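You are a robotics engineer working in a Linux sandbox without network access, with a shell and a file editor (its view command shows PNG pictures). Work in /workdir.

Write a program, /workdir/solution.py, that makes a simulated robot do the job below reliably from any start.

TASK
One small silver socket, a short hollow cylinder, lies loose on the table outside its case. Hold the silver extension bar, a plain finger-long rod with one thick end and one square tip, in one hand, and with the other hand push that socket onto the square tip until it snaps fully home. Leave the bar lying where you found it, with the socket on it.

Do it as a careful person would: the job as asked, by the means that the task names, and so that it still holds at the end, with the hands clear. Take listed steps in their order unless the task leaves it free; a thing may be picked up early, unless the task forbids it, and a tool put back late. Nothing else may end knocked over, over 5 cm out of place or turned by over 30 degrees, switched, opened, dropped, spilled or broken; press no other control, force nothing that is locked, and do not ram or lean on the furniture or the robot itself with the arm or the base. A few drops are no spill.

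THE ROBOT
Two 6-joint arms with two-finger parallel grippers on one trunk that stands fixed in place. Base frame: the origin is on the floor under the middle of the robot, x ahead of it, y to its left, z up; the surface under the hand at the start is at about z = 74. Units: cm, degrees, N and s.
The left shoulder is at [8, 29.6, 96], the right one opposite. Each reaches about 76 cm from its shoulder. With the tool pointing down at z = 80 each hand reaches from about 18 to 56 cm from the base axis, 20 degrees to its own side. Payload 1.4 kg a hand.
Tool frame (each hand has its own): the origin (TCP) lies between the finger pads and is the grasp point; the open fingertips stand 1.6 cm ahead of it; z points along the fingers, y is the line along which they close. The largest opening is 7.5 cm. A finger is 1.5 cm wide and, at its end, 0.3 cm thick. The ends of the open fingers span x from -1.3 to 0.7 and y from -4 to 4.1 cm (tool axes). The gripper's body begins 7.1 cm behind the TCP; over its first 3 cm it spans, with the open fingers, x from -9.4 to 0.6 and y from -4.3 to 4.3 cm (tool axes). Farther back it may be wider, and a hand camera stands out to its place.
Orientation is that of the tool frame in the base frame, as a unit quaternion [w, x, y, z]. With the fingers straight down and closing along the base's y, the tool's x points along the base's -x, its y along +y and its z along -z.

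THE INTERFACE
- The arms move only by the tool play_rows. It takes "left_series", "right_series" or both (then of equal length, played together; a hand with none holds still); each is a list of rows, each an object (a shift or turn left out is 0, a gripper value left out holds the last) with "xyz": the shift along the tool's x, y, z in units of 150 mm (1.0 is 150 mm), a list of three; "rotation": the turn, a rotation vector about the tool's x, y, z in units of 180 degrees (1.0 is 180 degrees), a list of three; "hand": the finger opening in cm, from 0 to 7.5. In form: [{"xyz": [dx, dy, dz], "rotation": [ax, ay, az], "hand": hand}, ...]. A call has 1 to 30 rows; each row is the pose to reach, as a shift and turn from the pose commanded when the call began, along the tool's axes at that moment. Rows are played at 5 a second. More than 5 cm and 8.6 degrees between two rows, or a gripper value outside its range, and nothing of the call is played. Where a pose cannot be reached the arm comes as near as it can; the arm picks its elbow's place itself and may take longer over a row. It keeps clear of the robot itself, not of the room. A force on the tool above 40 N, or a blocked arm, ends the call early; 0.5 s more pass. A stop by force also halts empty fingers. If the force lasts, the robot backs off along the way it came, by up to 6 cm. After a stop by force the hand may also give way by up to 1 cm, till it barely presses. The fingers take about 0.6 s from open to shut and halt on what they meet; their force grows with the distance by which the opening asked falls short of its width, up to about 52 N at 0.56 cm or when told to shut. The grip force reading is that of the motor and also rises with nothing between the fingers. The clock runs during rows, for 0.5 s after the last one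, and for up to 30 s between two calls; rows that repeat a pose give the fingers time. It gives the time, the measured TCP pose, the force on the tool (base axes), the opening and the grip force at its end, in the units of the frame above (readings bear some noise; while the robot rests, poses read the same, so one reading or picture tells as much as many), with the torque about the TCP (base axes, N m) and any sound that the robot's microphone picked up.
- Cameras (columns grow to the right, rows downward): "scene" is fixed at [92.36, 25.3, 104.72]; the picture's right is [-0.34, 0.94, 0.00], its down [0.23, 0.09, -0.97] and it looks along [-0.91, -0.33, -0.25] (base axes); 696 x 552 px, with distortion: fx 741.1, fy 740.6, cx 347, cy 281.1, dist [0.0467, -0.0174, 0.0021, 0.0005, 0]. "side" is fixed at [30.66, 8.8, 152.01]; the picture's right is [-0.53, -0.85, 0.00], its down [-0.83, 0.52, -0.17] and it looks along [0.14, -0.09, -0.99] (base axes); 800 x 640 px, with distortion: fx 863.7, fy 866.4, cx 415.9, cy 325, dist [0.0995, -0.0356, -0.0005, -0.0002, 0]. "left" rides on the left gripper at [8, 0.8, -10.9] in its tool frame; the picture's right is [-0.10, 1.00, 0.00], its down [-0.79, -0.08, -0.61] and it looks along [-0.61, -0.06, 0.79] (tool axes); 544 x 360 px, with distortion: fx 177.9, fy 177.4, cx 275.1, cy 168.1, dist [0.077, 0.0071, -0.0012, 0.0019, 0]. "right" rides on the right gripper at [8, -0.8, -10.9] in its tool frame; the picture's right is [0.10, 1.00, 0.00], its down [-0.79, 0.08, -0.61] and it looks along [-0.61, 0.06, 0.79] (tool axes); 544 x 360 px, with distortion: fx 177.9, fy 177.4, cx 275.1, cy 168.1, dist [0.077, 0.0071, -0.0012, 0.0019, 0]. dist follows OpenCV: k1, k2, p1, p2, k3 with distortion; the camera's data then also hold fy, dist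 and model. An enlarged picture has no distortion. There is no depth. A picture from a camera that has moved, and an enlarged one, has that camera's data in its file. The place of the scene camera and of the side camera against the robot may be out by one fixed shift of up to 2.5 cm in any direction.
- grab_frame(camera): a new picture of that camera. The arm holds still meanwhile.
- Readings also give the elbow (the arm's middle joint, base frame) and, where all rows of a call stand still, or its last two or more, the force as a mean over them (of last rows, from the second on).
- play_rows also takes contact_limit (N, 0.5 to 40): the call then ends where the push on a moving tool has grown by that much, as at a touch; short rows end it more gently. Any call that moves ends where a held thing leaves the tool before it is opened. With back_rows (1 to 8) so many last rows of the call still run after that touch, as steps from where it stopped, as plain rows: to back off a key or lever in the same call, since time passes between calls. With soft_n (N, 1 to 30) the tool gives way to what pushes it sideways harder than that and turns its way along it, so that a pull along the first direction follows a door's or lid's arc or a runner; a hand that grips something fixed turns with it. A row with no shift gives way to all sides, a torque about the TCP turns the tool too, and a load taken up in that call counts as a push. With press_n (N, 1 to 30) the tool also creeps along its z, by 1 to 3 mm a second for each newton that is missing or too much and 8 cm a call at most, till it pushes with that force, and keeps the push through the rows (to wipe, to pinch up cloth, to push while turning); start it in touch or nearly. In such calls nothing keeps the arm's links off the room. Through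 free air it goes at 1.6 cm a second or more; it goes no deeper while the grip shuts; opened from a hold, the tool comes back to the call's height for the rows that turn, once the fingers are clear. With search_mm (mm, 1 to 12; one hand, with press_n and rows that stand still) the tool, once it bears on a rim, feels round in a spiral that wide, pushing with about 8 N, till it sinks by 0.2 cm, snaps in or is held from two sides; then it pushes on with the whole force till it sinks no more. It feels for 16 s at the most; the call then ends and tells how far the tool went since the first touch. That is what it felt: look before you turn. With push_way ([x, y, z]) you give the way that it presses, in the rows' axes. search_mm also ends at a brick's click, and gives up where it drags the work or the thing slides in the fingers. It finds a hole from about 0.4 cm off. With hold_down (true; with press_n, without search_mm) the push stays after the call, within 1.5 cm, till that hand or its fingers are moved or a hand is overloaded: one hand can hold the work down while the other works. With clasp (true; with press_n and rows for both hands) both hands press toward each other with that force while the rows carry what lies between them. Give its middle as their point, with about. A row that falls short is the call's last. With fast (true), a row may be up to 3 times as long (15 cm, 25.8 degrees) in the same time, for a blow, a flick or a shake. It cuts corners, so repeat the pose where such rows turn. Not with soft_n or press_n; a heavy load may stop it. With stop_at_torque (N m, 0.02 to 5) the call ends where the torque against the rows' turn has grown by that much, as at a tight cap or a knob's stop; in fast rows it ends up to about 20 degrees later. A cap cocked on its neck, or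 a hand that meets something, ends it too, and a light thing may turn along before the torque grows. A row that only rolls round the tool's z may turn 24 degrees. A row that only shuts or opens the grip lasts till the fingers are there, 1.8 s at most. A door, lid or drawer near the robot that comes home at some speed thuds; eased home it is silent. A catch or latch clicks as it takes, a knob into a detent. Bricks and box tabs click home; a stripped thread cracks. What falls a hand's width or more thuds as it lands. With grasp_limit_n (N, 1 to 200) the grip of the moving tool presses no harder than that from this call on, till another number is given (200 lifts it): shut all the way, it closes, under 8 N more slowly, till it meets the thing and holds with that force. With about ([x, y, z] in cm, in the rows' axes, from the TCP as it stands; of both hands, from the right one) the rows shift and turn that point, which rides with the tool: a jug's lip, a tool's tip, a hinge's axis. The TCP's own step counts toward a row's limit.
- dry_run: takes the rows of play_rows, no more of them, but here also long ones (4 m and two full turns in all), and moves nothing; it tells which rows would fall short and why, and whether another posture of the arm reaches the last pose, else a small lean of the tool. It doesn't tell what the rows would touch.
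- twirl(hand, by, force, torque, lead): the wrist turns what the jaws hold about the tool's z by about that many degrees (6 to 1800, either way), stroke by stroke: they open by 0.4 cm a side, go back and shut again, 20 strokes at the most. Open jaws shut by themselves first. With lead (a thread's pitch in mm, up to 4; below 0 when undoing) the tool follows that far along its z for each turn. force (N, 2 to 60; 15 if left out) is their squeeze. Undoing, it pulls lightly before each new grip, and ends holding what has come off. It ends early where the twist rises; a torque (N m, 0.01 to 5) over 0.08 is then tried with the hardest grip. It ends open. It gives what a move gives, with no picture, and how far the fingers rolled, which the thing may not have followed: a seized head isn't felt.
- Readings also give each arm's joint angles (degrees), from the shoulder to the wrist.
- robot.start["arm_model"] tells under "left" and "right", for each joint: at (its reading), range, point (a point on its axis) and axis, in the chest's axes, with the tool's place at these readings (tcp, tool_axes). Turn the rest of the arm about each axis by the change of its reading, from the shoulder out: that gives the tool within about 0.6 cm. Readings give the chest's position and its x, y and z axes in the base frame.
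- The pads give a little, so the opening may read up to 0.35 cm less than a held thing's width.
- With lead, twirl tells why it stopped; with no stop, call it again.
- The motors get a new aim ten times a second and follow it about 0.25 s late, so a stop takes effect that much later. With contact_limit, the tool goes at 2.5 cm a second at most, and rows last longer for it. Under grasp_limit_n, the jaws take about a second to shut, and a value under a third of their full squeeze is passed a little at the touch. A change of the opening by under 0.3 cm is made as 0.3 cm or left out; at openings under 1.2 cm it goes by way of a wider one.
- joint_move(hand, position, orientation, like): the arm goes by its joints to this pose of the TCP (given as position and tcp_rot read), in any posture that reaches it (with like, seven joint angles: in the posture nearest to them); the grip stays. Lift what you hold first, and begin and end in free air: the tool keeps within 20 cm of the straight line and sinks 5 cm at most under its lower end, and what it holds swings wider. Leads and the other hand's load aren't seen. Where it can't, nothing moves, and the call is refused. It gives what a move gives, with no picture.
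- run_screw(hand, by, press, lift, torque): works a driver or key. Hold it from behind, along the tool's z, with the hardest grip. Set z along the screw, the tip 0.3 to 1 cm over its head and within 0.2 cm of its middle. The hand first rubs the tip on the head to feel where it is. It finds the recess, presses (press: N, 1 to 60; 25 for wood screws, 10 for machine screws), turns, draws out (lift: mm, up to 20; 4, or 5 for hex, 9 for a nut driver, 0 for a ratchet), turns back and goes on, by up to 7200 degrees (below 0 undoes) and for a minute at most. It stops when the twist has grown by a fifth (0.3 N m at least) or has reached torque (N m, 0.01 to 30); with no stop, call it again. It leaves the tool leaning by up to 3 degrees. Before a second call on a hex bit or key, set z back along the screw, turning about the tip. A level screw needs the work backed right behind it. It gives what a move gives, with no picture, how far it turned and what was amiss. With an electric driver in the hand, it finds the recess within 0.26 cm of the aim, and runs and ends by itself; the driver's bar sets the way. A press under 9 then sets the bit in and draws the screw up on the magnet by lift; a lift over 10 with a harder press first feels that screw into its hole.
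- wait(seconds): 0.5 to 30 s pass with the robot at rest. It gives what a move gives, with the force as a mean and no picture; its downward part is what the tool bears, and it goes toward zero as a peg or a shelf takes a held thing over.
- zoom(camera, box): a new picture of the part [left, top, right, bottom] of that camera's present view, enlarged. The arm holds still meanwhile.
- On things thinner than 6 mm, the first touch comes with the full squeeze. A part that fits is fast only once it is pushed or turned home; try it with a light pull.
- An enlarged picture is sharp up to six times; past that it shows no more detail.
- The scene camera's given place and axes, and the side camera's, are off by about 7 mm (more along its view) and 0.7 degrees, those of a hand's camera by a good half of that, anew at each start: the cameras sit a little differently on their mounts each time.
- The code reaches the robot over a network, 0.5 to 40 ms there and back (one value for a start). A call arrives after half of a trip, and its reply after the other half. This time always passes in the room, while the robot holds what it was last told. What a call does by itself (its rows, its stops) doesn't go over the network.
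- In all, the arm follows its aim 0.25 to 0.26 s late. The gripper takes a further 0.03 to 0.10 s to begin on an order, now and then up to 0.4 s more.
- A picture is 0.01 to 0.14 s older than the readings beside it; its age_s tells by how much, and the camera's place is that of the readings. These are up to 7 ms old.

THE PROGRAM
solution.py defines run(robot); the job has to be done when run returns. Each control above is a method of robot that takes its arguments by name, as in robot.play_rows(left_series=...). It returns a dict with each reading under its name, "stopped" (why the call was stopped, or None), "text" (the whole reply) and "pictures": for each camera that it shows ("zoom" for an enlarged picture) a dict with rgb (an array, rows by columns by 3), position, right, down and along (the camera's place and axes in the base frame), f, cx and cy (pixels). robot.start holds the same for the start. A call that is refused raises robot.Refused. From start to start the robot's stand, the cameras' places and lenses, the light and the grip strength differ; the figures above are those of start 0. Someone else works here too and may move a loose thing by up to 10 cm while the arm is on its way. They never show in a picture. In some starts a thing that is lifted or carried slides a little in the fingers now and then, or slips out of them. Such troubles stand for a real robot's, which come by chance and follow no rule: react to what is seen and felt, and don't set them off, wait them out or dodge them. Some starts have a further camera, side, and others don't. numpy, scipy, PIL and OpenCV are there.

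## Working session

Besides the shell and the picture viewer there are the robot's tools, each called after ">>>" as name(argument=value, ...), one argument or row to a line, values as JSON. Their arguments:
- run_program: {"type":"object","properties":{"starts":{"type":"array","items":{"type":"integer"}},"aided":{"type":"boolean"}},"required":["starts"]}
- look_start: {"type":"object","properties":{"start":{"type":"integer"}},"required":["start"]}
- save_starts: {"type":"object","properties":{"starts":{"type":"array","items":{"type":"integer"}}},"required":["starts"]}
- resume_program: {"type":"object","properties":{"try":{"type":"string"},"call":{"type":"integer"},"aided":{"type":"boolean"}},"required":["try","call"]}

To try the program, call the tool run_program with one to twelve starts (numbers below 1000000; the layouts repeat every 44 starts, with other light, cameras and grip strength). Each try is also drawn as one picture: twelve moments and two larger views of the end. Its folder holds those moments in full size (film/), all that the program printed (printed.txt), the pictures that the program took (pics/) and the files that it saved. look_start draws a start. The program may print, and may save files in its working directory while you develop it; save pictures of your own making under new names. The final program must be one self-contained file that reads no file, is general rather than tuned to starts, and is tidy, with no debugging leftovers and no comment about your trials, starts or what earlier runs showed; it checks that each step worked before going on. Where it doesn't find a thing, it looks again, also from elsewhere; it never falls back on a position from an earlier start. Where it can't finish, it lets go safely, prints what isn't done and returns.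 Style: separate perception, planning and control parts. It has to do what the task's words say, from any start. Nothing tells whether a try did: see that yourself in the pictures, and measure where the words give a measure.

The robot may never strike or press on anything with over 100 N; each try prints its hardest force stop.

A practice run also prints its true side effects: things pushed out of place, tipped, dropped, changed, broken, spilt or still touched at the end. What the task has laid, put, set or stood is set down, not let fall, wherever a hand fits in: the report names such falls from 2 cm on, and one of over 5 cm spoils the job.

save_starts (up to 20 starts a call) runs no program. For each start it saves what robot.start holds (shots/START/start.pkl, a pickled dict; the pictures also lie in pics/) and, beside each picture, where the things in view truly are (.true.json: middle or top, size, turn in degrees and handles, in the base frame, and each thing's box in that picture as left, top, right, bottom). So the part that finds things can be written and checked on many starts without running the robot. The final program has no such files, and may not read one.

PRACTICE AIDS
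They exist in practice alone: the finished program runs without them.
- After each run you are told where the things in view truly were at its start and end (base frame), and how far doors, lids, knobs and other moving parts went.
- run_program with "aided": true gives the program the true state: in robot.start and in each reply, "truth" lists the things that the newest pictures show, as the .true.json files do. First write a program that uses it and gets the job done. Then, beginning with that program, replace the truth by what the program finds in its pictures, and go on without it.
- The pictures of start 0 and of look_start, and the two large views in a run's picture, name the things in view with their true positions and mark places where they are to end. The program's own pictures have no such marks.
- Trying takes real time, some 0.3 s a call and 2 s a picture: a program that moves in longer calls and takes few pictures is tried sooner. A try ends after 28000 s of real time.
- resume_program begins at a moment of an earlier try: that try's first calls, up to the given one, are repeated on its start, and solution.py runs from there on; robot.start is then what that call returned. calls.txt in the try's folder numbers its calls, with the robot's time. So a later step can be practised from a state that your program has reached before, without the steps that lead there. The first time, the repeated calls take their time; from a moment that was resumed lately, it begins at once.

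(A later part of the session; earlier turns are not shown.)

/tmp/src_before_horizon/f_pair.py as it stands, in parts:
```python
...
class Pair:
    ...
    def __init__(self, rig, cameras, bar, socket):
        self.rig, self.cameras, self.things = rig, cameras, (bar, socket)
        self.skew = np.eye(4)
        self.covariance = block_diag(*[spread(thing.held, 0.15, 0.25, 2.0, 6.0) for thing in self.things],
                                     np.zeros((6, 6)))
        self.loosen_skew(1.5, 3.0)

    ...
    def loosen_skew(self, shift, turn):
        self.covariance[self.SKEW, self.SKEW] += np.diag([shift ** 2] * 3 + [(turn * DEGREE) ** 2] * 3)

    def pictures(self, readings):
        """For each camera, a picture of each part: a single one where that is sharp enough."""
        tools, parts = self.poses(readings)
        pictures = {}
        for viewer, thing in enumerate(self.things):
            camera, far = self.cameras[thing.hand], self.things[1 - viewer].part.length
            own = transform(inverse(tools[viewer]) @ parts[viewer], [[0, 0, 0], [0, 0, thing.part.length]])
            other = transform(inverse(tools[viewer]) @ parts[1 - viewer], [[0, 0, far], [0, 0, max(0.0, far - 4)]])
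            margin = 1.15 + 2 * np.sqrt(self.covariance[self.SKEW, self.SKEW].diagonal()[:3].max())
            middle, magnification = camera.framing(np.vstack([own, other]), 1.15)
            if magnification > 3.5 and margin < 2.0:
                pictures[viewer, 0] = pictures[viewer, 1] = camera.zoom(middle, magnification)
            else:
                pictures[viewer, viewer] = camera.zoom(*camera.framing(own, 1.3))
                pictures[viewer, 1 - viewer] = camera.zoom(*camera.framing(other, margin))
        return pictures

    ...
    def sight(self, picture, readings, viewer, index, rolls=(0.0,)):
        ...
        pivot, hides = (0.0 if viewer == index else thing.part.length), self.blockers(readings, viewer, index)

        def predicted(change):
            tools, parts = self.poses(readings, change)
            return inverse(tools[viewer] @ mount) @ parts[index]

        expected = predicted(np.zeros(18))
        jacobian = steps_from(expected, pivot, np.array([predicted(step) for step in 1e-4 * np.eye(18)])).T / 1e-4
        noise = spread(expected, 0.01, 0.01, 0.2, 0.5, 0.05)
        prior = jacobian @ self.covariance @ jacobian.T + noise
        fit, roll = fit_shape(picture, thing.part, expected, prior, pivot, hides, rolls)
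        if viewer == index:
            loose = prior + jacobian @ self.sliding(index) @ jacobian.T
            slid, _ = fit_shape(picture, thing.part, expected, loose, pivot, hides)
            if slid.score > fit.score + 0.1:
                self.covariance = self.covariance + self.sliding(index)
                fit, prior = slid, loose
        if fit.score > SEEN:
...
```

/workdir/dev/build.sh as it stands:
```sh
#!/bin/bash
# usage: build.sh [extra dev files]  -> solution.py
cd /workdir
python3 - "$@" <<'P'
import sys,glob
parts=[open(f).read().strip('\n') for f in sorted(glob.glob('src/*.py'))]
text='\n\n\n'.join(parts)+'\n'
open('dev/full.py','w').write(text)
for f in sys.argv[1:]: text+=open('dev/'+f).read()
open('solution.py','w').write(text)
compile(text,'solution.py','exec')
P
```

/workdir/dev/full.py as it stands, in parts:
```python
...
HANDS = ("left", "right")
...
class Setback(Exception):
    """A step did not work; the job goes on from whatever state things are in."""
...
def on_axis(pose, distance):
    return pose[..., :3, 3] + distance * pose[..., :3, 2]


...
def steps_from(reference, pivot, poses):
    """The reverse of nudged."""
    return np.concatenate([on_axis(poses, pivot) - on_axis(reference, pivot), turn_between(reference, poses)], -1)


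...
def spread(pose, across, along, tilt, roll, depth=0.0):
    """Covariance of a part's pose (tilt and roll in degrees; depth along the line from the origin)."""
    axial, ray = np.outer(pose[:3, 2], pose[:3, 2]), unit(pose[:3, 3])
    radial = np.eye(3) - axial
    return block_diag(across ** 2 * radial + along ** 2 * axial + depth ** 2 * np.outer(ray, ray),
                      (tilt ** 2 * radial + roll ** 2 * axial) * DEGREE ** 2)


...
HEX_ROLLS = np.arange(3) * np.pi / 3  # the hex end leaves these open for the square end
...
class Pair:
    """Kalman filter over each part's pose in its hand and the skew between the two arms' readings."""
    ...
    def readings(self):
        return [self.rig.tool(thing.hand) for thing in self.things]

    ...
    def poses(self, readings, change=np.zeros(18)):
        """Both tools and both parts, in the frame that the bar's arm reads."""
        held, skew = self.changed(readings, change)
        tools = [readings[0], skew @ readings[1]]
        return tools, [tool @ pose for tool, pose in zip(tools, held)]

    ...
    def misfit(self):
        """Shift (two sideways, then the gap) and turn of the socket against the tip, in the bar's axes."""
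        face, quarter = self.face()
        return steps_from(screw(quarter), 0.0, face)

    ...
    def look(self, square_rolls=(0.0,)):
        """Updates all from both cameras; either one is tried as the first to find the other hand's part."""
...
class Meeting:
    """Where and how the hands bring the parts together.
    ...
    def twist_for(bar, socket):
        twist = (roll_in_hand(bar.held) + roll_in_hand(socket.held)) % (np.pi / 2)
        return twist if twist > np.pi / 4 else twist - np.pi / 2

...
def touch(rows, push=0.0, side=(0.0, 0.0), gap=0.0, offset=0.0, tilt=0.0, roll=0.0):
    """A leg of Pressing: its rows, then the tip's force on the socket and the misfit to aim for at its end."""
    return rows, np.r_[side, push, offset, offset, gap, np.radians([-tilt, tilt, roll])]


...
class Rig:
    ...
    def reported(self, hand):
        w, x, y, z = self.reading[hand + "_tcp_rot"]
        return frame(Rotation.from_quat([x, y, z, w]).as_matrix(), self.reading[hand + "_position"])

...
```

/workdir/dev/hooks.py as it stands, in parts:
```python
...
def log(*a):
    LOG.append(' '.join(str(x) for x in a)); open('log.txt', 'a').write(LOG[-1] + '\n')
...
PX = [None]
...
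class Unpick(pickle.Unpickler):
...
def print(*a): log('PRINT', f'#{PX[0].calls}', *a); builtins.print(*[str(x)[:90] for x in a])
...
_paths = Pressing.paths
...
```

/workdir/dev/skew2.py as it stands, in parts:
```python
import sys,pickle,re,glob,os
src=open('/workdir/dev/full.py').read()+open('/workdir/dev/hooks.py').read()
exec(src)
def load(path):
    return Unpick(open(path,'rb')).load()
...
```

```bash
cd /workdir/runs && for r in 035_start105 031_start13 031_start17 031_start25 031_start26 031_start27 031_start30 031_start35 032_start38; do echo == $r; grep -E "press #|pressing from|Setback" $r/log.txt | cut -c1-130; done; echo; grep -E "press #|pressing from" 035_start110/log.txt | tail -8
```

```text
== 035_start105
  pressing from [-0.03 -0.07  2.  ] [-0.9  1.2 -0.2]
  press #107 F [0.  0.  2.5] trim [ 0.03  0.07 -2.  ] -> [-0.78  0.12 -0.13] [-7.3  8.8 -2.6]
  press #108 F [0.  0.  2.5] trim [ 0.96  0.24 -2.  ] -> [ 0.29  0.32 -0.31] [-7.4  8.9 -2.3]
  press #109 F [1.2 1.2 2.5] trim [ 0.96  0.24 -2.  ] -> [-0.05 -0.13 -0.51] [-7.3  8.4 -2.6]
  press #110 F [0. 0. 8.] trim [ 0.96  0.24 -2.  ] -> [ 0.08  0.14 -1.15] [ 1.9 -0.3 -1.9]
  press #111 F [0.  0.  2.5] trim [ 0.96  0.24 -2.  ] -> [ 0.05  0.04 -1.21] [ 2.6 -0.3 -0.9]
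  press #112 F [ 0.  0. -4.] trim [ 0.96  0.24 -2.  ] -> [-0.04  0.04 -0.26] [ 0.9 -0.6 -1.3]
  press #113 F [0. 0. 0.] trim [ 0.96  0.24 -2.  ] -> [ 0.04 -0.02 -0.71] [ 1.5 -0.6 -1.2]
== 031_start13
  pressing from [-0.2  -0.07  1.58] [-1.2  0.1 -0.9]
  press #97 F [0.  0.  2.5] trim [ 0.2   0.07 -1.58] -> [-0.6  -0.02 -0.17] [-7.2  8.9 -2.4]
  press #98 F [0.  0.  2.5] trim [ 0.98  0.36 -1.58] -> [-0.01  0.28 -0.18] [-7.7  9.1 -2.7]
  press #99 F [0.  0.  2.5] trim [ 1.26  0.4  -1.58] -> [ 0.45  0.41 -0.33] [-7.2  9.1 -2.5]
  press #100 F [1.2 1.2 2.5] trim [ 1.26  0.4  -1.58] -> [ 0.13 -0.05 -0.55] [-7.5  8.7 -2.2]
  press #101 F [0. 0. 8.] trim [ 1.26  0.4  -1.58] -> [ 0.2   0.13 -1.11] [ 1.6 -0.5 -1.7]
  press #102 F [0.  0.  2.5] trim [ 1.26  0.4  -1.58] -> [ 0.11  0.08 -1.23] [ 2.6 -0.3 -0.9]
  press #103 F [ 0.  0. -4.] trim [ 1.26  0.4  -1.58] -> [-0.02  0.09 -0.36] [ 0.8 -0.4 -1.7]
  press #104 F [0. 0. 0.] trim [ 1.26  0.4  -1.58] -> [ 0.08  0.05 -0.76] [ 1.7 -0.6 -1.5]
== 031_start17
  pressing from [-0.14 -0.03  1.64] [-2.2 -0.1 -0.1]
  press #103 F [0.  0.  2.5] trim [ 0.14  0.03 -1.64] -> [-0.54  0.14 -0.25] [-7.3  8.8 -2. ]
  press #104 F [0.  0.  2.5] trim [ 0.87  0.18 -1.64] -> [ 0.05  0.41 -0.42] [-7.1  9.  -2. ]
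  press #105 F [0.  0.  2.5] trim [ 1.1   0.11 -1.64] -> [ 0.28  0.47 -0.46] [-7.2  8.9 -2.2]
  press #106 F [1.2 1.2 2.5] trim [ 1.1   0.11 -1.64] -> [-0.21 -0.09 -0.61] [-7.   8.5 -2.1]
  press #107 F [0. 0. 8.] trim [ 1.1   0.11 -1.64] -> [-0.    0.12 -1.21] [ 2.1 -0.1 -1.8]
  press #108 F [0.  0.  2.5] trim [ 1.1   0.11 -1.64] -> [-0.05  0.03 -1.35] [ 2.4 -0.5 -1.4]
  press #109 F [ 0.  0. -4.] trim [ 1.1   0.11 -1.64] -> [-0.17  0.02 -0.45] [ 1.1 -0.7 -1.7]
  press #110 F [0. 0. 0.] trim [ 1.1   0.11 -1.64] -> [-0.02 -0.03 -0.9 ] [ 1.7 -0.6 -1.4]
== 031_start25
  pressing from [-0.22 -0.2   1.56] [-0.3 -0.1 -0.5]
  press #103 F [0.  0.  2.5] trim [ 0.22  0.2  -1.56] -> [-0.21  0.37  0.11] [-7.7  9.2 -1. ]
  press #104 F [0.  0.  2.5] trim [ 0.67  0.16 -1.56] -> [ 0.91  0.85 -0.16] [-7.5  9.2  0.1]
  press #105 F [0.  0.  2.5] trim [ 0.18 -0.29 -1.56] -> [ 0.09  0.33 -0.03] [-7.4  9.4 -0.5]
  press #106 F [0.  0.  2.5] trim [ 0.37 -0.3  -1.56] -> [ 0.54  0.37 -0.08] [-7.7  9.3  0. ]
  press #107 F [1.2 1.2 2.5] trim [ 0.37 -0.3  -1.56] -> [-0.26 -0.08 -0.2 ] [-7.7  9.3 -1.2]
  press #108 F [0. 0. 8.] trim [ 0.37 -0.3  -1.56] -> [-0.14  0.12 -0.9 ] [ 1.4  0.9 -0.8]
  press #109 F [0.  0.  2.5] trim [ 0.37 -0.3  -1.56] -> [-0.19  0.11 -1.07] [ 2.2  0.4 -0.8]
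  press #110 F [ 0.  0. -4.] trim [ 0.37 -0.3  -1.56] -> [-0.28  0.06 -0.32] [ 0.7  0.2 -1.2]
  press #111 F [0. 0. 0.] trim [ 0.37 -0.3  -1.56] -> [-0.22  0.08 -0.61] [ 1.4  0.3 -1.1]
== 031_start26
PRINT #40 Setback: stopped in row 6 (left hand): the held thing left the tool
PRINT #93 Setback: stopped in row 6 (left hand): the held thing left the tool
  pressing from [-0.08  0.    1.29] [-0.5  0.  -0.7]
  press #192 F [0.  0.  2.5] trim [ 0.08 -0.   -1.29] -> [-0.77  0.1  -0.08] [-7.6  8.5 -1.9]
  press #193 F [0.  0.  2.5] trim [ 1.01  0.19 -1.29] -> [ 0.36  0.6  -0.23] [-7.7  8.7 -1.7]
  press #194 F [1.2 1.2 2.5] trim [ 1.01  0.19 -1.29] -> [-0.16 -0.09 -0.37] [-8.1  8.2 -1.8]
  press #195 F [0. 0. 8.] trim [ 1.01  0.19 -1.29] -> [-0.17  0.01 -0.96] [ 2.   0.3 -2. ]
  press #196 F [0.  0.  2.5] trim [ 1.01  0.19 -1.29] -> [-0.13 -0.02 -1.11] [ 2.5 -0.2 -1. ]
  press #197 F [ 0.  0. -4.] trim [ 1.01  0.19 -1.29] -> [-0.09  0.05 -0.29] [ 0.7 -0.5 -1.4]
  press #198 F [0. 0. 0.] trim [ 1.01  0.19 -1.29] -> [-0.12 -0.   -0.63] [ 1.4 -0.6 -1.2]
== 031_start27
  pressing from [0.09 0.08 1.42] [-2.  -0.5  1.4]
  press #107 F [0.  0.  2.5] trim [-0.09 -0.08 -1.42] -> [-0.42  0.26 -0.11] [-7.3  8.7 -1.2]
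  press #108 F [0.  0.  2.5] trim [ 0.54 -0.03 -1.42] -> [ 0.19  0.57 -0.31] [-7.2  8.7 -1.5]
  press #109 F [1.2 1.2 2.5] trim [ 0.54 -0.03 -1.42] -> [-0.2  -0.02 -0.43] [-7.2  8.7 -1.8]
  press #110 F [0. 0. 8.] trim [ 0.54 -0.03 -1.42] -> [-0.17  0.2  -1.15] [ 1.9  0.2 -1.6]
  press #111 F [0.  0.  2.5] trim [ 0.54 -0.03 -1.42] -> [-0.16  0.16 -1.29] [ 2.5 -0.3 -1.2]
  press #112 F [ 0.  0. -4.] trim [ 0.54 -0.03 -1.42] -> [-0.11  0.13 -0.44] [ 1.1 -0.5 -1.4]
  press #113 F [0. 0. 0.] trim [ 0.54 -0.03 -1.42] -> [-0.14  0.06 -0.8 ] [ 1.7 -0.5 -1.3]
== 031_start30
PRINT #41 Setback: stopped in row 4 (left hand): the held thing left the tool
  pressing from [-0.16  0.02  1.31] [-2.6 -0.5  1.7]
  press #148 F [0.  0.  2.5] trim [ 0.16 -0.02 -1.31] -> [-0.69  0.11 -0.13] [-6.1  9.2 -1. ]
  press #149 F [0.  0.  2.5] trim [ 1.02  0.16 -1.31] -> [ 0.42  0.41 -0.36] [-6.1  9.1 -0.6]
  press #150 F [1.2 1.2 2.5] trim [ 1.02  0.16 -1.31] -> [-0.17 -0.02 -0.44] [-6.1  9.  -1.4]
  press #151 F [0. 0. 8.] trim [ 1.02  0.16 -1.31] -> [ 0.03  0.03 -1.04] [ 2.2  0.2 -1.6]
  press #152 F [0.  0.  2.5] trim [ 1.02  0.16 -1.31] -> [-0.1   0.07 -1.24] [ 3.  -0.4 -1.3]
  press #153 F [ 0.  0. -4.] trim [ 1.02  0.16 -1.31] -> [-0.11  0.08 -0.45] [ 1.3 -0.7 -1.4]
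  press #154 F [0. 0. 0.] trim [ 1.02  0.16 -1.31] -> [-0.07 -0.01 -0.78] [ 2.  -0.6 -1.2]
== 031_start35
== 032_start38
PRINT #50 Setback: stopped in row 7 (left hand): the held thing left the tool
  pressing from [ 0.04 -0.02  1.35] [-1.9  0.   0.6]
  press #171 F [0.  0.  2.5] trim [-0.04  0.02 -1.35] -> [-0.71 -0.2  -0.01] [-7.5  9.  -1.7]
  press #172 F [0.  0.  2.5] trim [ 0.84  0.46 -1.35] -> [-0.11  0.36 -0.06] [-7.8  8.9 -2.3]
  press #173 F [0.  0.  2.5] trim [ 1.2   0.43 -1.35] -> [ 0.52  0.57 -0.26] [-7.5  9.4 -2.1]
  press #174 F [1.2 1.2 2.5] trim [ 1.2   0.43 -1.35] -> [-0.07 -0.19 -0.4 ] [-7.5  8.7 -2.1]
  press #175 F [0. 0. 8.] trim [ 1.2   0.43 -1.35] -> [ 0.05 -0.03 -1.02] [ 1.8 -0.3 -2.2]
  press #176 F [0.  0.  2.5] trim [ 1.2   0.43 -1.35] -> [-0.03 -0.08 -1.13] [ 2.5 -0.1 -1.7]
  press #177 F [ 0.  0. -4.] trim [ 1.2   0.43 -1.35] -> [-0.16  0.   -0.26] [ 1.  -0.7 -1.9]
  press #178 F [0. 0. 0.] trim [ 1.2   0.43 -1.35] -> [-0.09 -0.05 -0.66] [ 1.8 -0.6 -1.8]
PRINT #180 Setback: injected drop

  press #137 F [1.2 1.2 2.5] trim [ 1.27  0.13 -1.41] -> [ 0.1  -0.19 -0.97] [-6.6  8.8 -1.5]
  press #139 F [0. 0. 8.] trim [ 1.27  0.13 -1.41] -> [ 0.07 -0.05  0.16] [8.2 0.6 0. ]
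  pressing from [-0.05  0.15  1.17] [-0.1  0.6 -1. ]
  press #299 F [0.  0.  2.5] trim [ 0.05 -0.15 -1.17] -> [-0.47 -0.18 -0.14] [-6.   8.5 -1.5]
  press #300 F [0.  0.  2.5] trim [ 0.73  0.27 -1.17] -> [-0.04  0.16 -0.15] [-6.4  8.9 -1.8]
  press #301 F [0.  0.  2.5] trim [ 1.03  0.4  -1.17] -> [ 0.28  0.4  -0.29] [-6.1  8.9 -1.9]
  press #302 F [1.2 1.2 2.5] trim [ 1.03  0.4  -1.17] -> [-0.06 -0.13 -0.55] [-5.8  8.4 -2. ]
  press #304 F [0. 0. 8.] trim [ 1.03  0.4  -1.17] -> [-0.29 -0.13  4.4 ] [ 0.7  0.1 -1.6]grep: 031_start35/log.txt: No such file or directory
```

```bash
cd /workdir/dev && head -50 kin.py; for f in a9.py a10.py a11.py a12.py a13.py a14.py; do echo "== $f"; head -12 $f | cut -c1-160; done
```

```text
import numpy as np, pickle
from scipy.spatial.transform import Rotation as Rot
def rot(v): return Rot.from_rotvec(v).as_matrix()
def unit(v): v=np.asarray(v,float); return v/np.linalg.norm(v)
def T(R=np.eye(3),p=(0,0,0)):
    M=np.eye(4); M[:3,:3]=R; M[:3,3]=p; return M
def axrot(a,t):
    K=np.array([[0,-a[2],a[1]],[a[2],0,-a[0]],[-a[1],a[0],0]])
    return np.eye(3)+np.sin(t)*K+(1-np.cos(t))*K@K
class Arm:
    def __init__(s,start,hand):
        m=start['arm_model'][hand]
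        s.idx=[i for i,a in enumerate(m['axis']) if np.linalg.norm(a)>0.5]
        C=T(np.array(start['chest axes']).T,start['chest position'])
        s.at=np.radians([m['at'][i] for i in s.idx])
        s.rng=np.radians([m['range'][i] for i in s.idx])
        s.pt=[C[:3,:3]@m['point'][i]+C[:3,3] for i in s.idx]
        s.ax=[unit(C[:3,:3]@m['axis'][i]) for i in s.idx]
        u,_,vt=np.linalg.svd(np.array(m['tool_axes']).T)
        s.tool=C@T(u@vt,m['tcp'])
    def fk(s,q,full=False):
        M=np.eye(4); P=[];A=[]
        for p,a,d in zip(s.pt,s.ax,q-s.at):
            P.append(M[:3,:3]@p+M[:3,3]);A.append(M[:3,:3]@a)
            R=axrot(a,d); M=M@T(R,p-R@p)
        M=M@s.tool
        return (M,np.array(P),np.array(A)) if full else M
    def jac(s,q):
        M,P,A=s.fk(q,True)
        return M,np.vstack([np.cross(A,M[:3,3]-P).T,A.T])
    def ik(s,G,q=None,n=60):
        q=s.at.copy() if q is None else q.copy()
        W=np.array([1,1,1,20,20,20.])
        for _ in range(n):
            M,J=s.jac(q)
            e=np.r_[G[:3,3]-M[:3,3],Rot.from_matrix(G[:3,:3]@M[:3,:3].T).as_rotvec()]*W
            if np.linalg.norm(e)<0.01: break
            J=J*W[:,None]
            d=np.linalg.solve(J.T@J+1.0*np.eye(6),J.T@e)
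            d*=min(1,0.4/np.abs(d).max())
            q=np.clip(q+d,s.rng[:,0],s.rng[:,1])
        return q,np.linalg.norm(e)
    def margin(s,q): return np.degrees(np.minimum(q-s.rng[:,0],s.rng[:,1]-q).min())
def grasp_R(d,tilt,side,roll=0):
    """d horizontal object direction; side=+1: d on tool +x side; tilt>0 fingers lean along d"""
    d=unit(d); dn=np.array([0,0,-1.])
    dn=rot(d*np.radians(roll))@dn
    t=np.radians(tilt)
    z=np.cos(t)*dn+np.sin(t)*d
    x=side*(np.cos(t)*d-np.sin(t)*dn)
== a9.py
exec(open('/workdir/dev/lib.py').read())
V=pickle.load(open('dev/a8.pkl','rb'))
def rect(i,z,name):
    n,pic,X=V[i]; v=View(pic); g=(np.mgrid[0:600,0:600][::-1].transpose(1,2,0)-300)/300.
    uv=v.pixel(at(X,np.dstack([g,np.full((600,600),z)]))).astype(np.float32)
    im=cv2.remap(pic['rgb'][:,:,::-1],uv,None,cv2.INTER_CUBIC)
    for k in range(-10,11):
        L=10 if k%5 else 20
        cv2.line(im,(300+30*k,300-L//2),(300+30*k,300+L//2),(0,255,0)); cv2.line(im,(300-L//2,300+30*k),(300+L//2,300+30*k),(0,255,0))
    cv2.putText(im,name,(4,20),0,.6,(0,255,255)); return im
ims=[rect(6,2.5,'6'),rect(7,2.5,'7'),rect(8,2.5,'8'),rect(10,2.5,'10'),rect(2,7.5,'tip'),rect(9,0,'hex')]
cv2.imwrite('/tmp/a.png',np.vstack([np.hstack(ims[:3]),np.hstack(ims[3:])]))
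== a10.py
exec(open('/workdir/dev/lib.py').read())
np.set_printoptions(precision=3,suppress=True,linewidth=150)
S=pickle.load(open('runs/007_start0/state.pkl','rb')); st=pickle.load(open('shots/0/start.pkl','rb'))
print(S['log'][40]['r']['text'])
for h in HANDS:
    A=Arm(st,h); D=[];Tq=[]
    for e in S['log']:
        r=e['r']; q=np.radians(np.array(r[h+'_joint angles'])[A.idx]); qc,err=A.ik(e['cmd'][h],q)
        M,J=A.jac(q); J[:3]/=100; tau=J.T@np.r_[r[h+'_wrist_force'],r[h+'_moment']]
        D.append(qc-q);Tq.append(tau)
    D=np.array(D);Tq=np.array(Tq)
    for j in range(6):
== a11.py
exec(open('/workdir/dev/lib.py').read())
import glob
np.set_printoptions(precision=3,suppress=True,linewidth=200)
S=pickle.load(open('runs/007_start0/state.pkl','rb')); Z=sorted(glob.glob('runs/007_start0/pics/*zoom.png'))
mk={'bar':make_bar,'socket':make_sock}; O=[]
for n,pic,X in pickle.load(open('dev/a8.pkl','rb')):
    k=.4 if n=='socket' else .7
    pic2=dict(pic); pic2['rgb']=cv2.resize(pic['rgb'],None,fx=k,fy=k,interpolation=cv2.INTER_AREA); pic2['f']=pic['f']*k; pic2['cx']=(pic['cx']+.5)*k-.5; pic2['
    Xh=S['Xb'] if n=='bar' else S['Xs']; F=Fingers(1.6)
    v=View(pic2); b=lambda X,Xh=Xh,v=v,X0=X:[lambda Q,M=Xh@T(rot([0,0,0]))@inv(X0)@X:F.inside(at(M,Q))]
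    X,sc,H=search(v,mk[n](),X,spread(X,.05,.05,1,3,.5),1.2,None,rolls=np.radians([0,90,30,-30,60,-60] if n=='socket' else [0,90])); O.append([n,v,X,None]); prin
for i,h,n,X0,w in ((3,'left','bar',S['Xb'],3),(4,'left','bar',S['Xb'],3),(5,'left','bar',S['Xb'],1.6),(12,'left','bar',S['Xb'],1.6),(9,'right','socket',S['Xs'],
== a12.py
exec(open('/workdir/dev/lib.py').read())
import time
np.set_printoptions(precision=1,suppress=True,linewidth=200)
st=pickle.load(open('shots/0/start.pkl','rb')); A={h:Arm(st,h) for h in HANDS}; bar=make_bar(); sock=make_sock()
Xb=hold_pose(bar,32); Xs=hold_pose(sock,32)
def tools(V,phi,gap):
    N=len(V); M=np.tile(np.eye(4),(N,1,1)); M[:,:3,3]=V[:,:3]
    M[:,:3,:3]=Rot.from_euler('ZXY',np.c_[V[:,3],V[:,4],V[:,5]],degrees=True).as_matrix()@np.array([[0,1,0],[0,0,-1],[-1,0,0.]])
    L=M@T(rot([0,0,-np.radians(phi)/2]),[0,0,-7.5-gap/2])@inv(Xb); Rr=M@T(rot([0,0,np.radians(phi)/2]),[0,0,gap/2])@FLIP@T(p=[0,0,-2.5])@inv(Xs)
    return {'left':L,'right':Rr}
print(tools(np.array([[35,0,80,0,0,0.]]),0,0))
for phi in (-140,-120,-100,-80,-60,-45,45,60,80,100,120,140):
== a13.py
exec(open('/workdir/dev/lib.py').read())
np.set_printoptions(precision=2,suppress=True,linewidth=200)
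st=pickle.load(open('shots/0/start.pkl','rb')); S=pickle.load(open('runs/011_start0/state.pkl','rb'))
class F: start=st
R=Robo(F)
for e in S['log'][-9:][::2]:
    R.last=e['r']; R.cmd=e['cmd']
    for h,L in (('left',7.5),('right',2.5)):
        q=R.joints(h); M,J=R.arm[h].jac(q); J[:3]/=100
        tau=J.T@np.r_[R.last[h+'_mean force'],R.last[h+'_moment']]; W=M@S['held'][h]
        Jp=J[:3]+np.cross(J[3:].T,(at(W,[0,0,L])-M[:3,3])/100).T
        print(h,'lag',lag(R,h),'tau',-tau,'per N',Jp.T@W[:3,2], 'F',R.last[h+'_mean force'])
== a14.py
exec(open('/workdir/dev/lib.py').read())
np.set_printoptions(precision=2,suppress=True,linewidth=200)
st=pickle.load(open('shots/0/start.pkl','rb')); S=pickle.load(open('runs/015_start0/state.pkl','rb'))
class F: start=st
R=Robo(F)
for e in S['log'][-5:-1]:
    R.last=e['r']; R.cmd=e['cmd']
    for h in HANDS:
        D=inv(R.pose(h))@R.cmd[h]; print(h,np.linalg.norm(D[:3,3]).round(1),np.degrees(np.linalg.norm(rvec(D[:3,:3]))).round(1),lag(R,h),R.last[h+'_wrist_force'
print(S['log'][-3]['r'])
```

```bash
cd /workdir/runs && python3 - <<'P'
import pickle,numpy as np
np.set_printoptions(precision=2,suppress=True,linewidth=220)
for r,ns in (('035_start110',list(range(124,140))+list(range(297,305))),('035_start105',range(104,114)),('031_start25',range(100,112))):
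    tr=dict(pickle.load(open(r+'/trace.pkl','rb'))); print(r)
    for n in ns:
        if n in tr:
            t=tr[n]; print(n,*[f"{np.array(t[h+'_position'])} {np.delete(t[h+'_joint angles'],2)} F{np.array(t[h+'_wrist_force'])} M{np.array(t[h+'_moment'])}" for h in ('right',)], np.array(t['left_wrist_force']))
P
grep "#138" 035_start110/log.txt
```

```text
035_start110
124 [45.4   7.02 82.08] [ 41.7  39.1 116.  -30.6  70.7 -76.5] F[ 1.2 -0.2  1.7] M[-0.06  0.04  0.05] [-3.5  0.5 -0.3]
125 [45.12  7.11 81.79] [ 42.3  39.  115.1 -27.8  71.9 -76.4] F[-0.9 -1.5 -0.7] M[ 0.06 -0.01  0.04] [-4.4  0.4  0.3]
126 [45.31  7.26 81.93] [ 42.4  39.  114.1 -26.5  72.1 -76.3] F[ 0.2 -1.3  0.9] M[-0.04  0.05 -0.02] [-3.3  0.4 -0.2]
127 [45.31  7.05 81.87] [ 42.2  39.  114.6 -27.2  72.1 -76.6] F[ 2.2  1.4 -0.9] M[ 0.07 -0.02 -0.07] [-2.5 -0.4 -0.9]
128 [45.2   7.18 81.82] [ 42.4  39.  114.4 -26.8  72.1 -76.3] F[-1.2 -0.5 -0.2] M[ 0.   -0.02  0.04] [-3.5  0.8  0.5]
129 [45.28  7.11 81.87] [ 42.3  39.  114.6 -27.3  72.1 -76.6] F[ 0.   0.5 -0.2] M[ 0.05 -0.04  0.  ] [-4.2  0.3  0.8]
130 [45.26  7.29 81.97] [ 42.4  39.  114.3 -27.   71.9 -76.6] F[-2.2 -2.  -0.8] M[ 0.04 -0.04  0.  ] [-3.5  0.5  0.7]
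131 [45.36  7.14 81.93] [ 42.3  39.  114.4 -27.   72.2 -76.4] F[ 1.6  1.6 -0.5] M[-0.04  0.    0.02] [-3.2 -0.2  0.4]
134 [44.43  8.02 81.73] [ 44.8  38.9 112.9 -22.8  75.7 -80.1] F[ 0.4 -3.2 -2.9] M[ 0.08 -0.07  0.02] [-2.7  1.9  0.5]
135 [44.64  8.12 82.  ] [ 44.7  38.8 112.  -21.5  75.6 -80.2] F[ 2.1  0.3 -4.9] M[ 0.08 -0.12  0.  ] [-5.7  2.5  1.4]
136 [44.75  8.24 82.25] [ 44.6  38.6 111.8 -21.4  75.4 -80.2] F[ 0.6 -1.3 -2.3] M[ 0.08 -0.09  0.04] [ 2.1  1.2 -0.6]
137 [44.65  8.18 82.06] [ 44.8  38.7 111.3 -20.   75.7 -80.5] F[ 1.7 -0.1  0.5] M[-0.06  0.05  0.04] [-9.6  2.3 -1. ]
138 [44.47  7.86 81.55] [ 43.6  39.2 113.9 -25.6  72.6 -76.3] F[-0.4 -0.4 -0.5] M[ 0.01 -0.04 -0.02] [ 1.1 -0.6  0.3]
139 [45.4   5.81 81.97] [ 38.4  38.2 116.4 -27.5  63.3 -81.3] F[ 1.   6.8 -2.2] M[ 0.05 -0.13 -0.03] [ 0.3 -2.2 -1.2]
299 [44.38  5.74 82.51] [ 42.1  35.  115.5 -18.3  72.5 -86.2] F[-0.8 -3.8  0.4] M[-0.02 -0.04  0.01] [-2.9  2.7  0.6]
300 [44.35  5.7  82.64] [ 42.1  34.7 115.1 -16.9  72.6 -86.2] F[ 0.4 -1.9 -1.9] M[-0.02 -0.05  0.03] [-4.7  2.8  0.9]
301 [44.41  5.82 82.87] [ 42.1  34.5 114.8 -16.8  72.5 -86.3] F[ 2.6 -1.1 -3.4] M[ 0.05 -0.11 -0.01] [-1.5  3.9  0.4]
302 [44.07  5.57 82.37] [ 42.1  34.6 114.7 -15.1  72.4 -86.3] F[ 1.8 -2.2  0.3] M[-0.01 -0.03 -0.03] [-1.   0.8 -2.2]
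303 [44.1   5.2  81.93] [ 40.9  35.3 117.2 -21.   69.9 -81.9] F[-1.1 -0.4 -0.5] M[-0.08  0.   -0.02] [-0.3  0.8 -0.2]
304 [46.34  1.24 81.87] [ 33.9  34.6 118.9 -20.7  63.7 -86.8] F[ 1.1  2.8 -2.9] M[ 0.01 -0.07 -0.03] [0.2 0.1 0.1]
035_start105
104 [40.01 12.65 82.25] [ 48.4  39.1 109.5 -17.9  65.6 -79.7] F[ 2.   1.5 -0.4] M[ 0.02 -0.02  0.04] [-3.6  0.3  1. ]
107 [38.97 13.39 82.03] [ 51.1  39.1 107.1 -12.1  69.9 -82.3] F[ 3.  -1.1 -2. ] M[0.08 0.02 0.03] [-4.8  1.3  0.5]
108 [39.2  13.65 82.48] [ 51.   39.  106.  -11.1  69.8 -82.4] F[ 3.9  3.9 -3.2] M[-0.14 -0.04 -0.09] [-5.2  0.8  0. ]
109 [39.04 13.62 82.33] [ 51.1  39.1 105.5  -9.6  69.7 -82.4] F[3.7 0.2 0.7] M[-0.04  0.13  0.06] [-8.1  0.6 -1.3]
110 [39.01 13.89 82.46] [ 50.   39.3 108.3 -17.1  65.7 -78. ] F[ 3.6 -6.1 -0.7] M[-0.14 -0.03 -0.08] [-5.8  4.5  0.5]
111 [38.97 13.89 82.53] [ 49.8  39.3 108.5 -17.4  65.  -78.5] F[-1.  -2.1  0.1] M[-0.06 -0.07 -0.03] [-0.9  0.1  0.1]
112 [39.33 13.37 82.31] [ 49.4  39.3 108.6 -17.1  65.5 -78.2] F[-3.1  2.9  0.1] M[ 0.03 -0.07  0.06] [ 4.4 -3.   0.2]
113 [39.16 13.62 82.35] [ 49.6  39.3 108.5 -17.1  65.5 -78.2] F[-1.1  0.8  3. ] M[-0.11  0.04 -0.07] [-0.4 -0.9 -0.4]
031_start25
100 [39.35  2.38 80.4 ] [ 41.6  30.6 117.1  -2.2  68.9 -73.7] F[-1.6 -2.1 -1. ] M[0.03 0.01 0.02] [-3.4 -0.2  0.9]
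103 [38.9   3.05 80.92] [ 44.2  30.6 113.6   4.4  73.  -76.9] F[ 0.4 -3.7  0.6] M[0.02 0.02 0.  ] [-1.3  2.8  0.5]
104 [39.2   3.49 81.36] [ 44.1  30.6 112.8   4.2  72.4 -77.1] F[ 0.7 -3.8  1.8] M[ 0.02 -0.01  0.06] [-4.1  3.2 -1.4]
105 [39.02  3.34 80.93] [ 44.2  30.9 113.2   4.   72.5 -77.1] F[-0.2 -3.   1.3] M[-0.02  0.    0.03] [-4.3  2.4 -0.5]
106 [39.14  3.36 80.98] [ 44.2  30.9 113.3   3.5  72.7 -77. ] F[-1.5 -4.5 -0.1] M[ 0.08 -0.05  0.09] [-3.6  2.3 -0.1]
107 [38.73  3.31 80.52] [ 44.4  31.5 112.9   4.8  72.7 -76.9] F[ 0.2 -3.   2.8] M[-0.05  0.08  0.04] [-2.7  1.4 -2.7]
108 [38.61  3.6  80.21] [ 43.1  31.4 116.5  -2.9  68.4 -72.7] F[ 0.4 -6.4  0.4] M[-0.07 -0.1  -0.13] [-2.7  6.  -1.5]
109 [38.65  3.69 80.31] [ 43.   31.4 116.5  -3.1  67.9 -72.8] F[-0.2 -0.5 -0.2] M[-0.03 -0.02 -0.04] [ 0.5  0.7 -1.3]
110 [38.9   3.24 80.17] [ 42.7  31.4 116.6  -2.8  68.6 -72.7] F[-2.3  2.3  0.4] M[0.09 0.03 0.09] [ 0.4 -3.8 -1.5]
111 [38.82  3.43 80.26] [ 42.7  31.4 116.5  -2.9  68.2 -72.8] F[-0.3  0.5 -0.7] M[ 0.03 -0.09 -0.04] [ 4.2 -0.5 -1.6]
#138 t=159.0 stopped in row 17 (right hand): the arm was blocked; the commanded pose is now the measured one ['stops so far: 1', 'stopped in row 17 (right hand): the arm was blocked; the commanded pose is now the measured one']
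PRINT #138 Setback: stopped in row 17 (right hand): the arm was blocked
take_stock #138 t=159.0 
```

View /workdir/runs/035_start110/film.png

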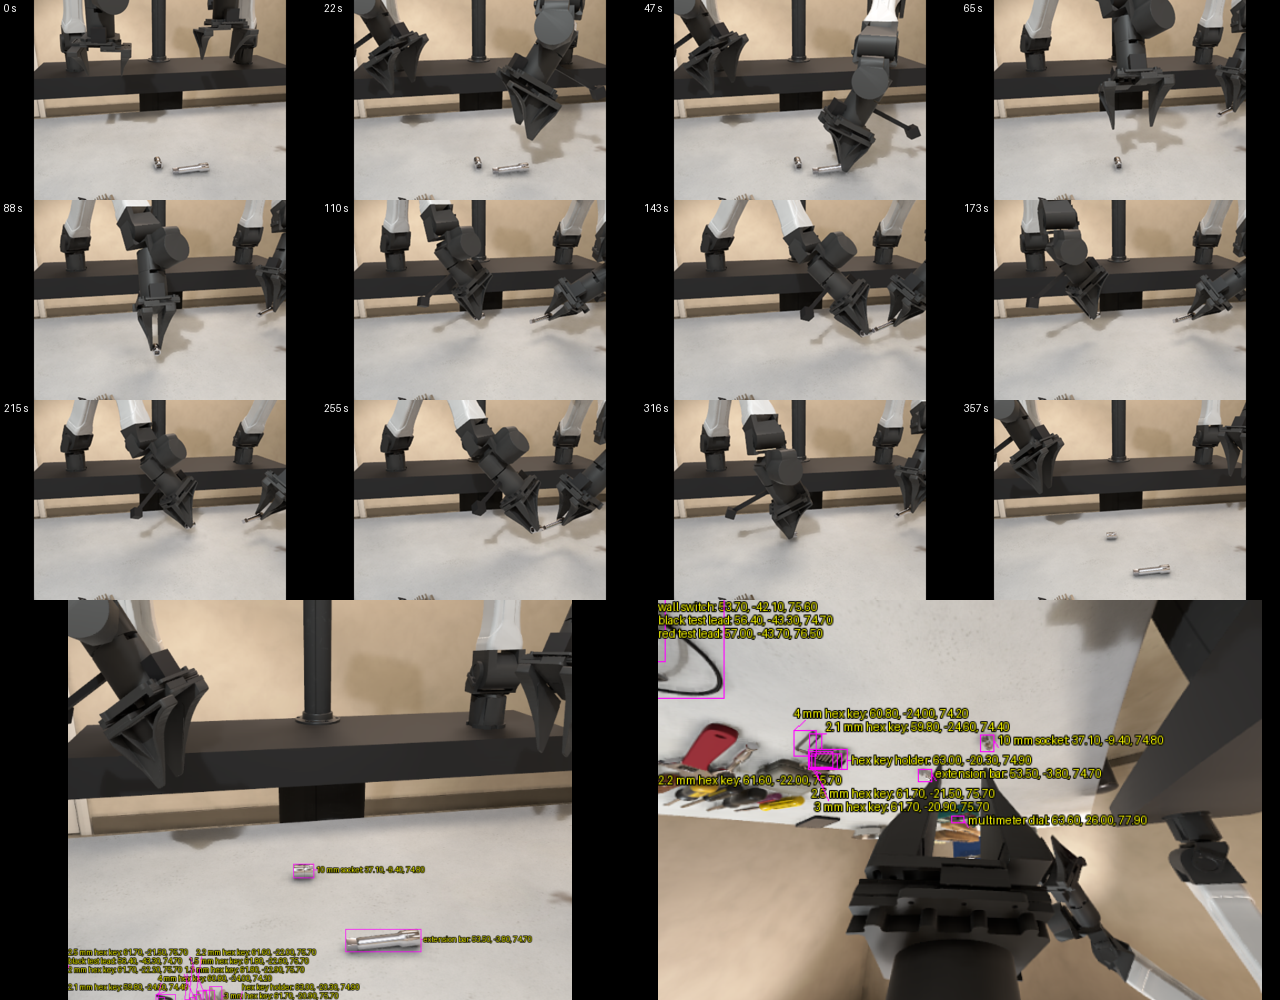

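```bash
cd /workdir && cat > dev/lag.py <<'P'
import sys,pickle,re,glob,os
src=open('/workdir/dev/full.py').read()+open('/workdir/dev/hooks.py').read()
exec(src)
def load(path): return Unpick(open(path,'rb')).load()
for p in sorted(glob.glob('runs/03[1235]*/state_*_press_home.pkl')):
    try: job,j=load(p)
    except Exception as e: builtins.print(p,e); continue
    o=[]
    for h in HANDS:
        d=steps_from(job.rig.reported(h),0,job.rig.commanded[h]); o+=[np.linalg.norm(d[:3]),np.degrees(np.linalg.norm(d[3:]))]
    builtins.print(p[5:],np.round(o,1))
for p,trim in (('runs/035_start110/state_133_engage.pkl',[1.27,0.13,-1.41]),):
    job,j=load(p); tr=dict(pickle.load(open(os.path.dirname(p)+'/trace.pkl','rb')))
    j.pressing.trim[3:6]=trim; P=_paths(j.pressing,touch(1,8.0)); job.rig.reading=tr[138]
    for h in HANDS:
        d=steps_from(job.rig.reported(h),0,P[h][-1]); builtins.print(h,np.linalg.norm(d[:3]),np.degrees(np.linalg.norm(d[3:])))
P
python3 dev/lag.py; grep -l "blocked" runs/*/log.txt runs/*/printed.txt | head -20
```

```text
031_start13/state_101_press_home.pkl [ 2.7  7.4  4.7 10.2]
031_start17/state_107_press_home.pkl [2.9 7.7 4.6 9.9]
031_start25/state_108_press_home.pkl [3.5 9.1 4.3 9.2]
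031_start26/state_195_press_home.pkl [2.8 7.7 4.7 9.8]
031_start27/state_110_press_home.pkl [3.1 8.  4.6 9.8]
031_start28/state_110_press_home.pkl [3.3 8.4 4.4 9.9]
031_start29/state_112_press_home.pkl [ 3.2  8.2  4.5 10.1]
031_start30/state_151_press_home.pkl [ 3.2  8.2  4.6 10.2]
031_start31/state_102_press_home.pkl [2.8 7.5 4.7 9.9]
031_start32/state_102_press_home.pkl [3.6 8.6 4.  9. ]
031_start33/state_149_press_home.pkl [3.7 8.8 4.8 9.6]
031_start34/state_168_press_home.pkl [2.8 7.4 4.2 9.6]
032_start35/state_168_press_home.pkl [3.2 8.  4.8 9.9]
032_start37/state_354_press_home.pkl [4.1 9.4 4.  9.6]
032_start38/state_175_press_home.pkl [ 2.7  7.3  4.5 10.1]
032_start39/state_287_press_home.pkl [3.  7.9 4.5 9.8]
032_start40/state_186_press_home.pkl [3.3 8.5 4.6 9.2]
032_start42/state_319_press_home.pkl [3.6 9.3 4.3 9. ]
032_start43/state_276_press_home.pkl [ 3.9  9.2  4.4 10.6]
032_start44/state_277_press_home.pkl [3.8 8.6 3.9 9.6]
033_start36/state_515_press_home.pkl [3.8 9.2 3.2 8.3]
033_start41/state_149_press_home.pkl [2.9 7.7 4.8 9.9]
033_start44/state_282_press_home.pkl [3.4 8.4 4.6 9.6]
033_start46/state_196_press_home.pkl [3.8 8.8 4.2 9.9]
033_start47/state_277_press_home.pkl [ 3.3  8.6  4.8 10.4]
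033_start5/state_211_press_home.pkl [3.3 8.2 4.1 8.3]
033_start6/state_335_press_home.pkl [3.  8.3 4.5 9.6]
033_start7/state_198_press_home.pkl [3.7 9.1 3.5 8.5]
033_start8/state_497_press_home.pkl [2.8 7.3 3.9 9. ]
035_start105/state_110_press_home.pkl [ 2.9  7.7  4.8 10. ]
left 3.573845800533682 8.895113526487737
right 5.37742187064001 11.486559146316614
runs/029_start13/log.txt
runs/035_start110/log.txt
runs/015_start0/printed.txt
runs/016_start0/printed.txt
runs/029_start13/printed.txt
runs/035_start110/printed.txt
```

```bash
cd /workdir && cat > dev/firstlook.py <<'P'
"""first look of each recorded meeting, with the present src"""
import sys,pickle,re,glob,os,json
exec(open('/workdir/dev/full.py').read())
plain_fit=fit_shape; plain_look=Pair.look
os.makedirs('/tmp/fl',exist_ok=True); os.chdir('/tmp/fl')
exec(open('/workdir/dev/hooks.py').read())
Pair.look=plain_look
S=[]
def fit_shape(*a,**k):
    r=plain_fit(*a,**k); S.append(r[0].score); return r
def picture(f):
    j = json.load(open(f[:-4] + '.json')); j['rgb'] = cv2.imread(f)[..., ::-1].copy(); return j
class Fake:
    calls=0
    def zoom(s,**k):
        s.i+=1
        if s.i not in s.Z: raise Setback('no more pictures')
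        return {'pictures':{'zoom':picture(s.Z[s.i])}}
for f in sys.argv[2:]:
    if f.endswith('.py'): exec(open(f).read())
E=[]
for run in sorted(glob.glob('/workdir/runs/'+sys.argv[1])):
    if not os.path.exists(run+'/trace.pkl'): continue
    tr=dict(pickle.load(open(run+'/trace.pkl','rb')))
    calls=[l.split() for l in open(run+'/calls.txt')]
    Z=dict(zip([int(c[0]) for c in calls if c[-1]=='zoom'],sorted(glob.glob(run+'/pics/*zoom.png'))))
    truth={}
    for l in open(run+'/log.txt'):
        m=re.match(r'  truth #(\d+) t=\S+ (.*)',l)
        if m: truth[int(m.group(1))]={t[0]:t[1:] for t in eval(m.group(2))}
    text=open(run+'/log.txt').read()
    for p in sorted(glob.glob(run+'/state_*_meet.pkl'),key=lambda p:int(p.split('_')[-2]))[:6]:
        PX[0]=Fake(); PX[0].Z=Z
        job,j=Unpick(open(p,'rb')).load(); n=int(p.split('_')[-2])
        for rep in range(2):
            n=min([k for k in Z if k>n and k-1 in tr],default=None)
            if n is None or n+3 not in Z or n not in truth or len(truth[n])<2: break
            job.rig.reading=tr[n-1]; PX[0].i=n-1; S.clear()
            pair=Pair(job.rig,job.cameras,job.bar,job.socket); m0=pair.misfit()
            if np.hypot(*m0[:2])<6: break
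            try: pair.look(HEX_ROLLS); ok='ok  '
            except Setback as e: ok='FAIL'
            _,(b,s)=pair.poses(pair.readings()); rel=on_axis(s,1.25)-on_axis(b,3.75)
            t=np.array(truth[n]['10 '][0])-truth[n]['ext'][0]
            builtins.print(run[14:],n,ok,PX[0].i-n+1,np.round(S[-4:],2),'err',(rel-t).round(1),round(np.linalg.norm(rel)-np.linalg.norm(t),2),'twist',round(np.degrees(Meeting.twist_for(job.bar,job.socket))),np.degrees(pair.misfit()[3:]).round(),flush=True)
            E.append((ok=='ok  ',abs(np.linalg.norm(rel)-np.linalg.norm(t)),sum(S[-4:])/4))
E=np.array(E); builtins.print('ok',E[:,0].sum(),'of',len(E),'dist err mean',E[E[:,0]>0,1].mean(),'score',E[:,2].mean())
P
time python3 dev/firstlook.py '035_*' 2>&1 | tail -20
```

```text
035_start105 82 ok   4 [0.64 0.44 0.48 0.61] err [-0.3 -0.1  0.4] 0.06 twist 80 [ 0.  5. 29.]
035_start105 90 ok   4 [0.49 0.4  0.4  0.48] err [-0.4  0.1 -0.1] -0.07 twist 80 [-4. -2. -5.]
035_start110 72 ok   4 [0.5  0.37 0.18 0.5 ] err [0.4 0.3 0.1] -0.12 twist 70 [ -3.   7. -38.]
035_start110 80 FAIL 12 [0.42 0.09 0.28 0.42] err [0.2 2.4 1.2] -2.35 twist 67 [-0. -0. -0.]
035_start110 97 FAIL 12 [0.4  0.04 0.29 0.4 ] err [0.1 2.5 1.3] -2.37 twist 68 [-0.  0. -2.]
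035_start110 114 ok   4 [0.51 0.11 0.3  0.51] err [0.5 0.5 0.8] -0.75 twist 70 [-1.  2. -6.]
035_start110 114 ok   4 [0.51 0.1  0.3  0.51] err [0.5 0.6 0.8] -0.79 twist 70 [-0.  2. -6.]
035_start110 145 FAIL 12 [0.41 0.14 0.32 0.41] err [0.1 2.4 1.3] -2.37 twist 66 [ 1.  0. -0.]
035_start110 162 FAIL 12 [0.4  0.09 0.31 0.4 ] err [0.3 2.2 0.7] -2.11 twist 66 [ 1.  0. -2.]
035_start110 162 FAIL 12 [0.4  0.09 0.31 0.4 ] err [0.3 2.2 0.7] -2.11 twist 66 [ 1.  0. -2.]
035_start110 179 FAIL 12 [0.4  0.07 0.31 0.4 ] err [0.3 2.3 1.2] -2.19 twist 66 [ 1.  0. -0.]
035_start110 179 FAIL 12 [0.4  0.08 0.31 0.4 ] err [0.3 2.3 1.2] -2.19 twist 65 [ 1.  0. -0.]
035_start110 196 FAIL 12 [0.42 0.13 0.3  0.42] err [-0.   2.6  1.4] -2.46 twist 66 [1. 0. 0.]
ok 5.0 of 13 dist err mean 0.3583076223558397 score 0.3466473040845654
real	0m30.886s
user	0m40.724s
sys	0m1.650s
```

```bash
cd /workdir && python3 dev/firstlook.py '03[123]_*' > /tmp/fl_before.txt 2>&1 & cd /workdir && sleep 3 && python3 - <<'P'
p='src/f_pair.py'
s=open(p).read()
s=s.replace("self.loosen_skew(1.5, 3.0)","self.loosen_skew(2.2, 5.0)")
s=s.replace("""    def pictures(self, readings):""","""    def doubt(self):
        \"\"\"How far the other hand's part may lie from where it is expected.\"\"\"
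        return np.sqrt(self.covariance[self.SKEW, self.SKEW].diagonal()[:3].max())

    def pictures(self, readings):""")
s=s.replace("margin = 1.15 + 2 * np.sqrt(self.covariance[self.SKEW, self.SKEW].diagonal()[:3].max())","margin = 1.15 + 2 * self.doubt()")
s=s.replace("""        noise = spread(expected, 0.01, 0.01, 0.2, 0.5, 0.05)
""","""        rough = 0.0 if viewer == index else self.doubt()  # a fit after a wide search is a rough one
        noise = spread(expected, 0.01, 0.01, 0.2 + rough, 0.5 + rough, 0.05 + 0.2 * rough)
""")
open(p,'w').write(s)
P
dev/build.sh hooks.py; python3 dev/firstlook.py '035_*' 2>&1 | tail -20; wait; tail -1 /tmp/fl_before.txt; grep FAIL /tmp/fl_before.txt
```

```text
035_start105 82 ok   4 [0.65 0.5  0.52 0.63] err [-0.3  0.   0.4] -0.08 twist 80 [-0.  6. 29.]
035_start105 90 ok   4 [0.52 0.42 0.43 0.54] err [-0.4  0.2 -0.1] -0.14 twist 79 [-5. -4. -6.]
035_start110 72 ok   4 [0.53 0.4  0.18 0.53] err [0.4 0.2 0.1] -0.04 twist 69 [ -3.   8. -38.]
035_start110 80 ok   4 [0.43 0.32 0.33 0.49] err [ 0.4 -0.3  0.5] 0.22 twist 68 [ -1.  -5. -13.]
035_start110 97 ok   4 [0.48 0.32 0.31 0.48] err [0.6 0.7 0.5] -0.78 twist 69 [  1.   1. -10.]
035_start110 114 ok   4 [0.57 0.37 0.39 0.6 ] err [ 0.4 -0.7  0.5] 0.46 twist 68 [ -3.  -4. -12.]
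035_start110 114 ok   4 [0.57 0.37 0.39 0.6 ] err [ 0.4 -0.7  0.5] 0.47 twist 68 [ -3.  -4. -12.]
035_start110 145 ok   4 [0.46 0.35 0.36 0.51] err [ 0.4 -0.1  0.5] 0.02 twist 66 [  0.  -5. -13.]
035_start110 162 ok   4 [0.43 0.36 0.37 0.44] err [0.5 0.1 0.5] -0.12 twist 66 [  1.  -5. -16.]
035_start110 162 ok   4 [0.43 0.37 0.38 0.44] err [0.5 0.1 0.5] -0.14 twist 67 [  1.  -5. -16.]
035_start110 179 ok   4 [0.43 0.31 0.34 0.47] err [ 0.5 -0.3  0.5] 0.18 twist 66 [  0.  -5. -13.]
035_start110 179 ok   4 [0.43 0.31 0.34 0.47] err [ 0.5 -0.3  0.5] 0.19 twist 66 [  0.  -5. -13.]
035_start110 196 ok   4 [0.46 0.32 0.33 0.47] err [ 0.5 -0.4  0.4] 0.26 twist 67 [ -0.  -4. -12.]
ok 13.0 of 13 dist err mean 0.23804634486896548 score 0.4319792765836612
ok 58.0 of 59 dist err mean 0.2724967489959173 score 0.46595267863604406
032_start44 259 FAIL 5 [0.   0.09 0.06 0.  ] err [-0.6  0.9  0.1] -1.04 twist -71 [-0. -0.  2.]
```

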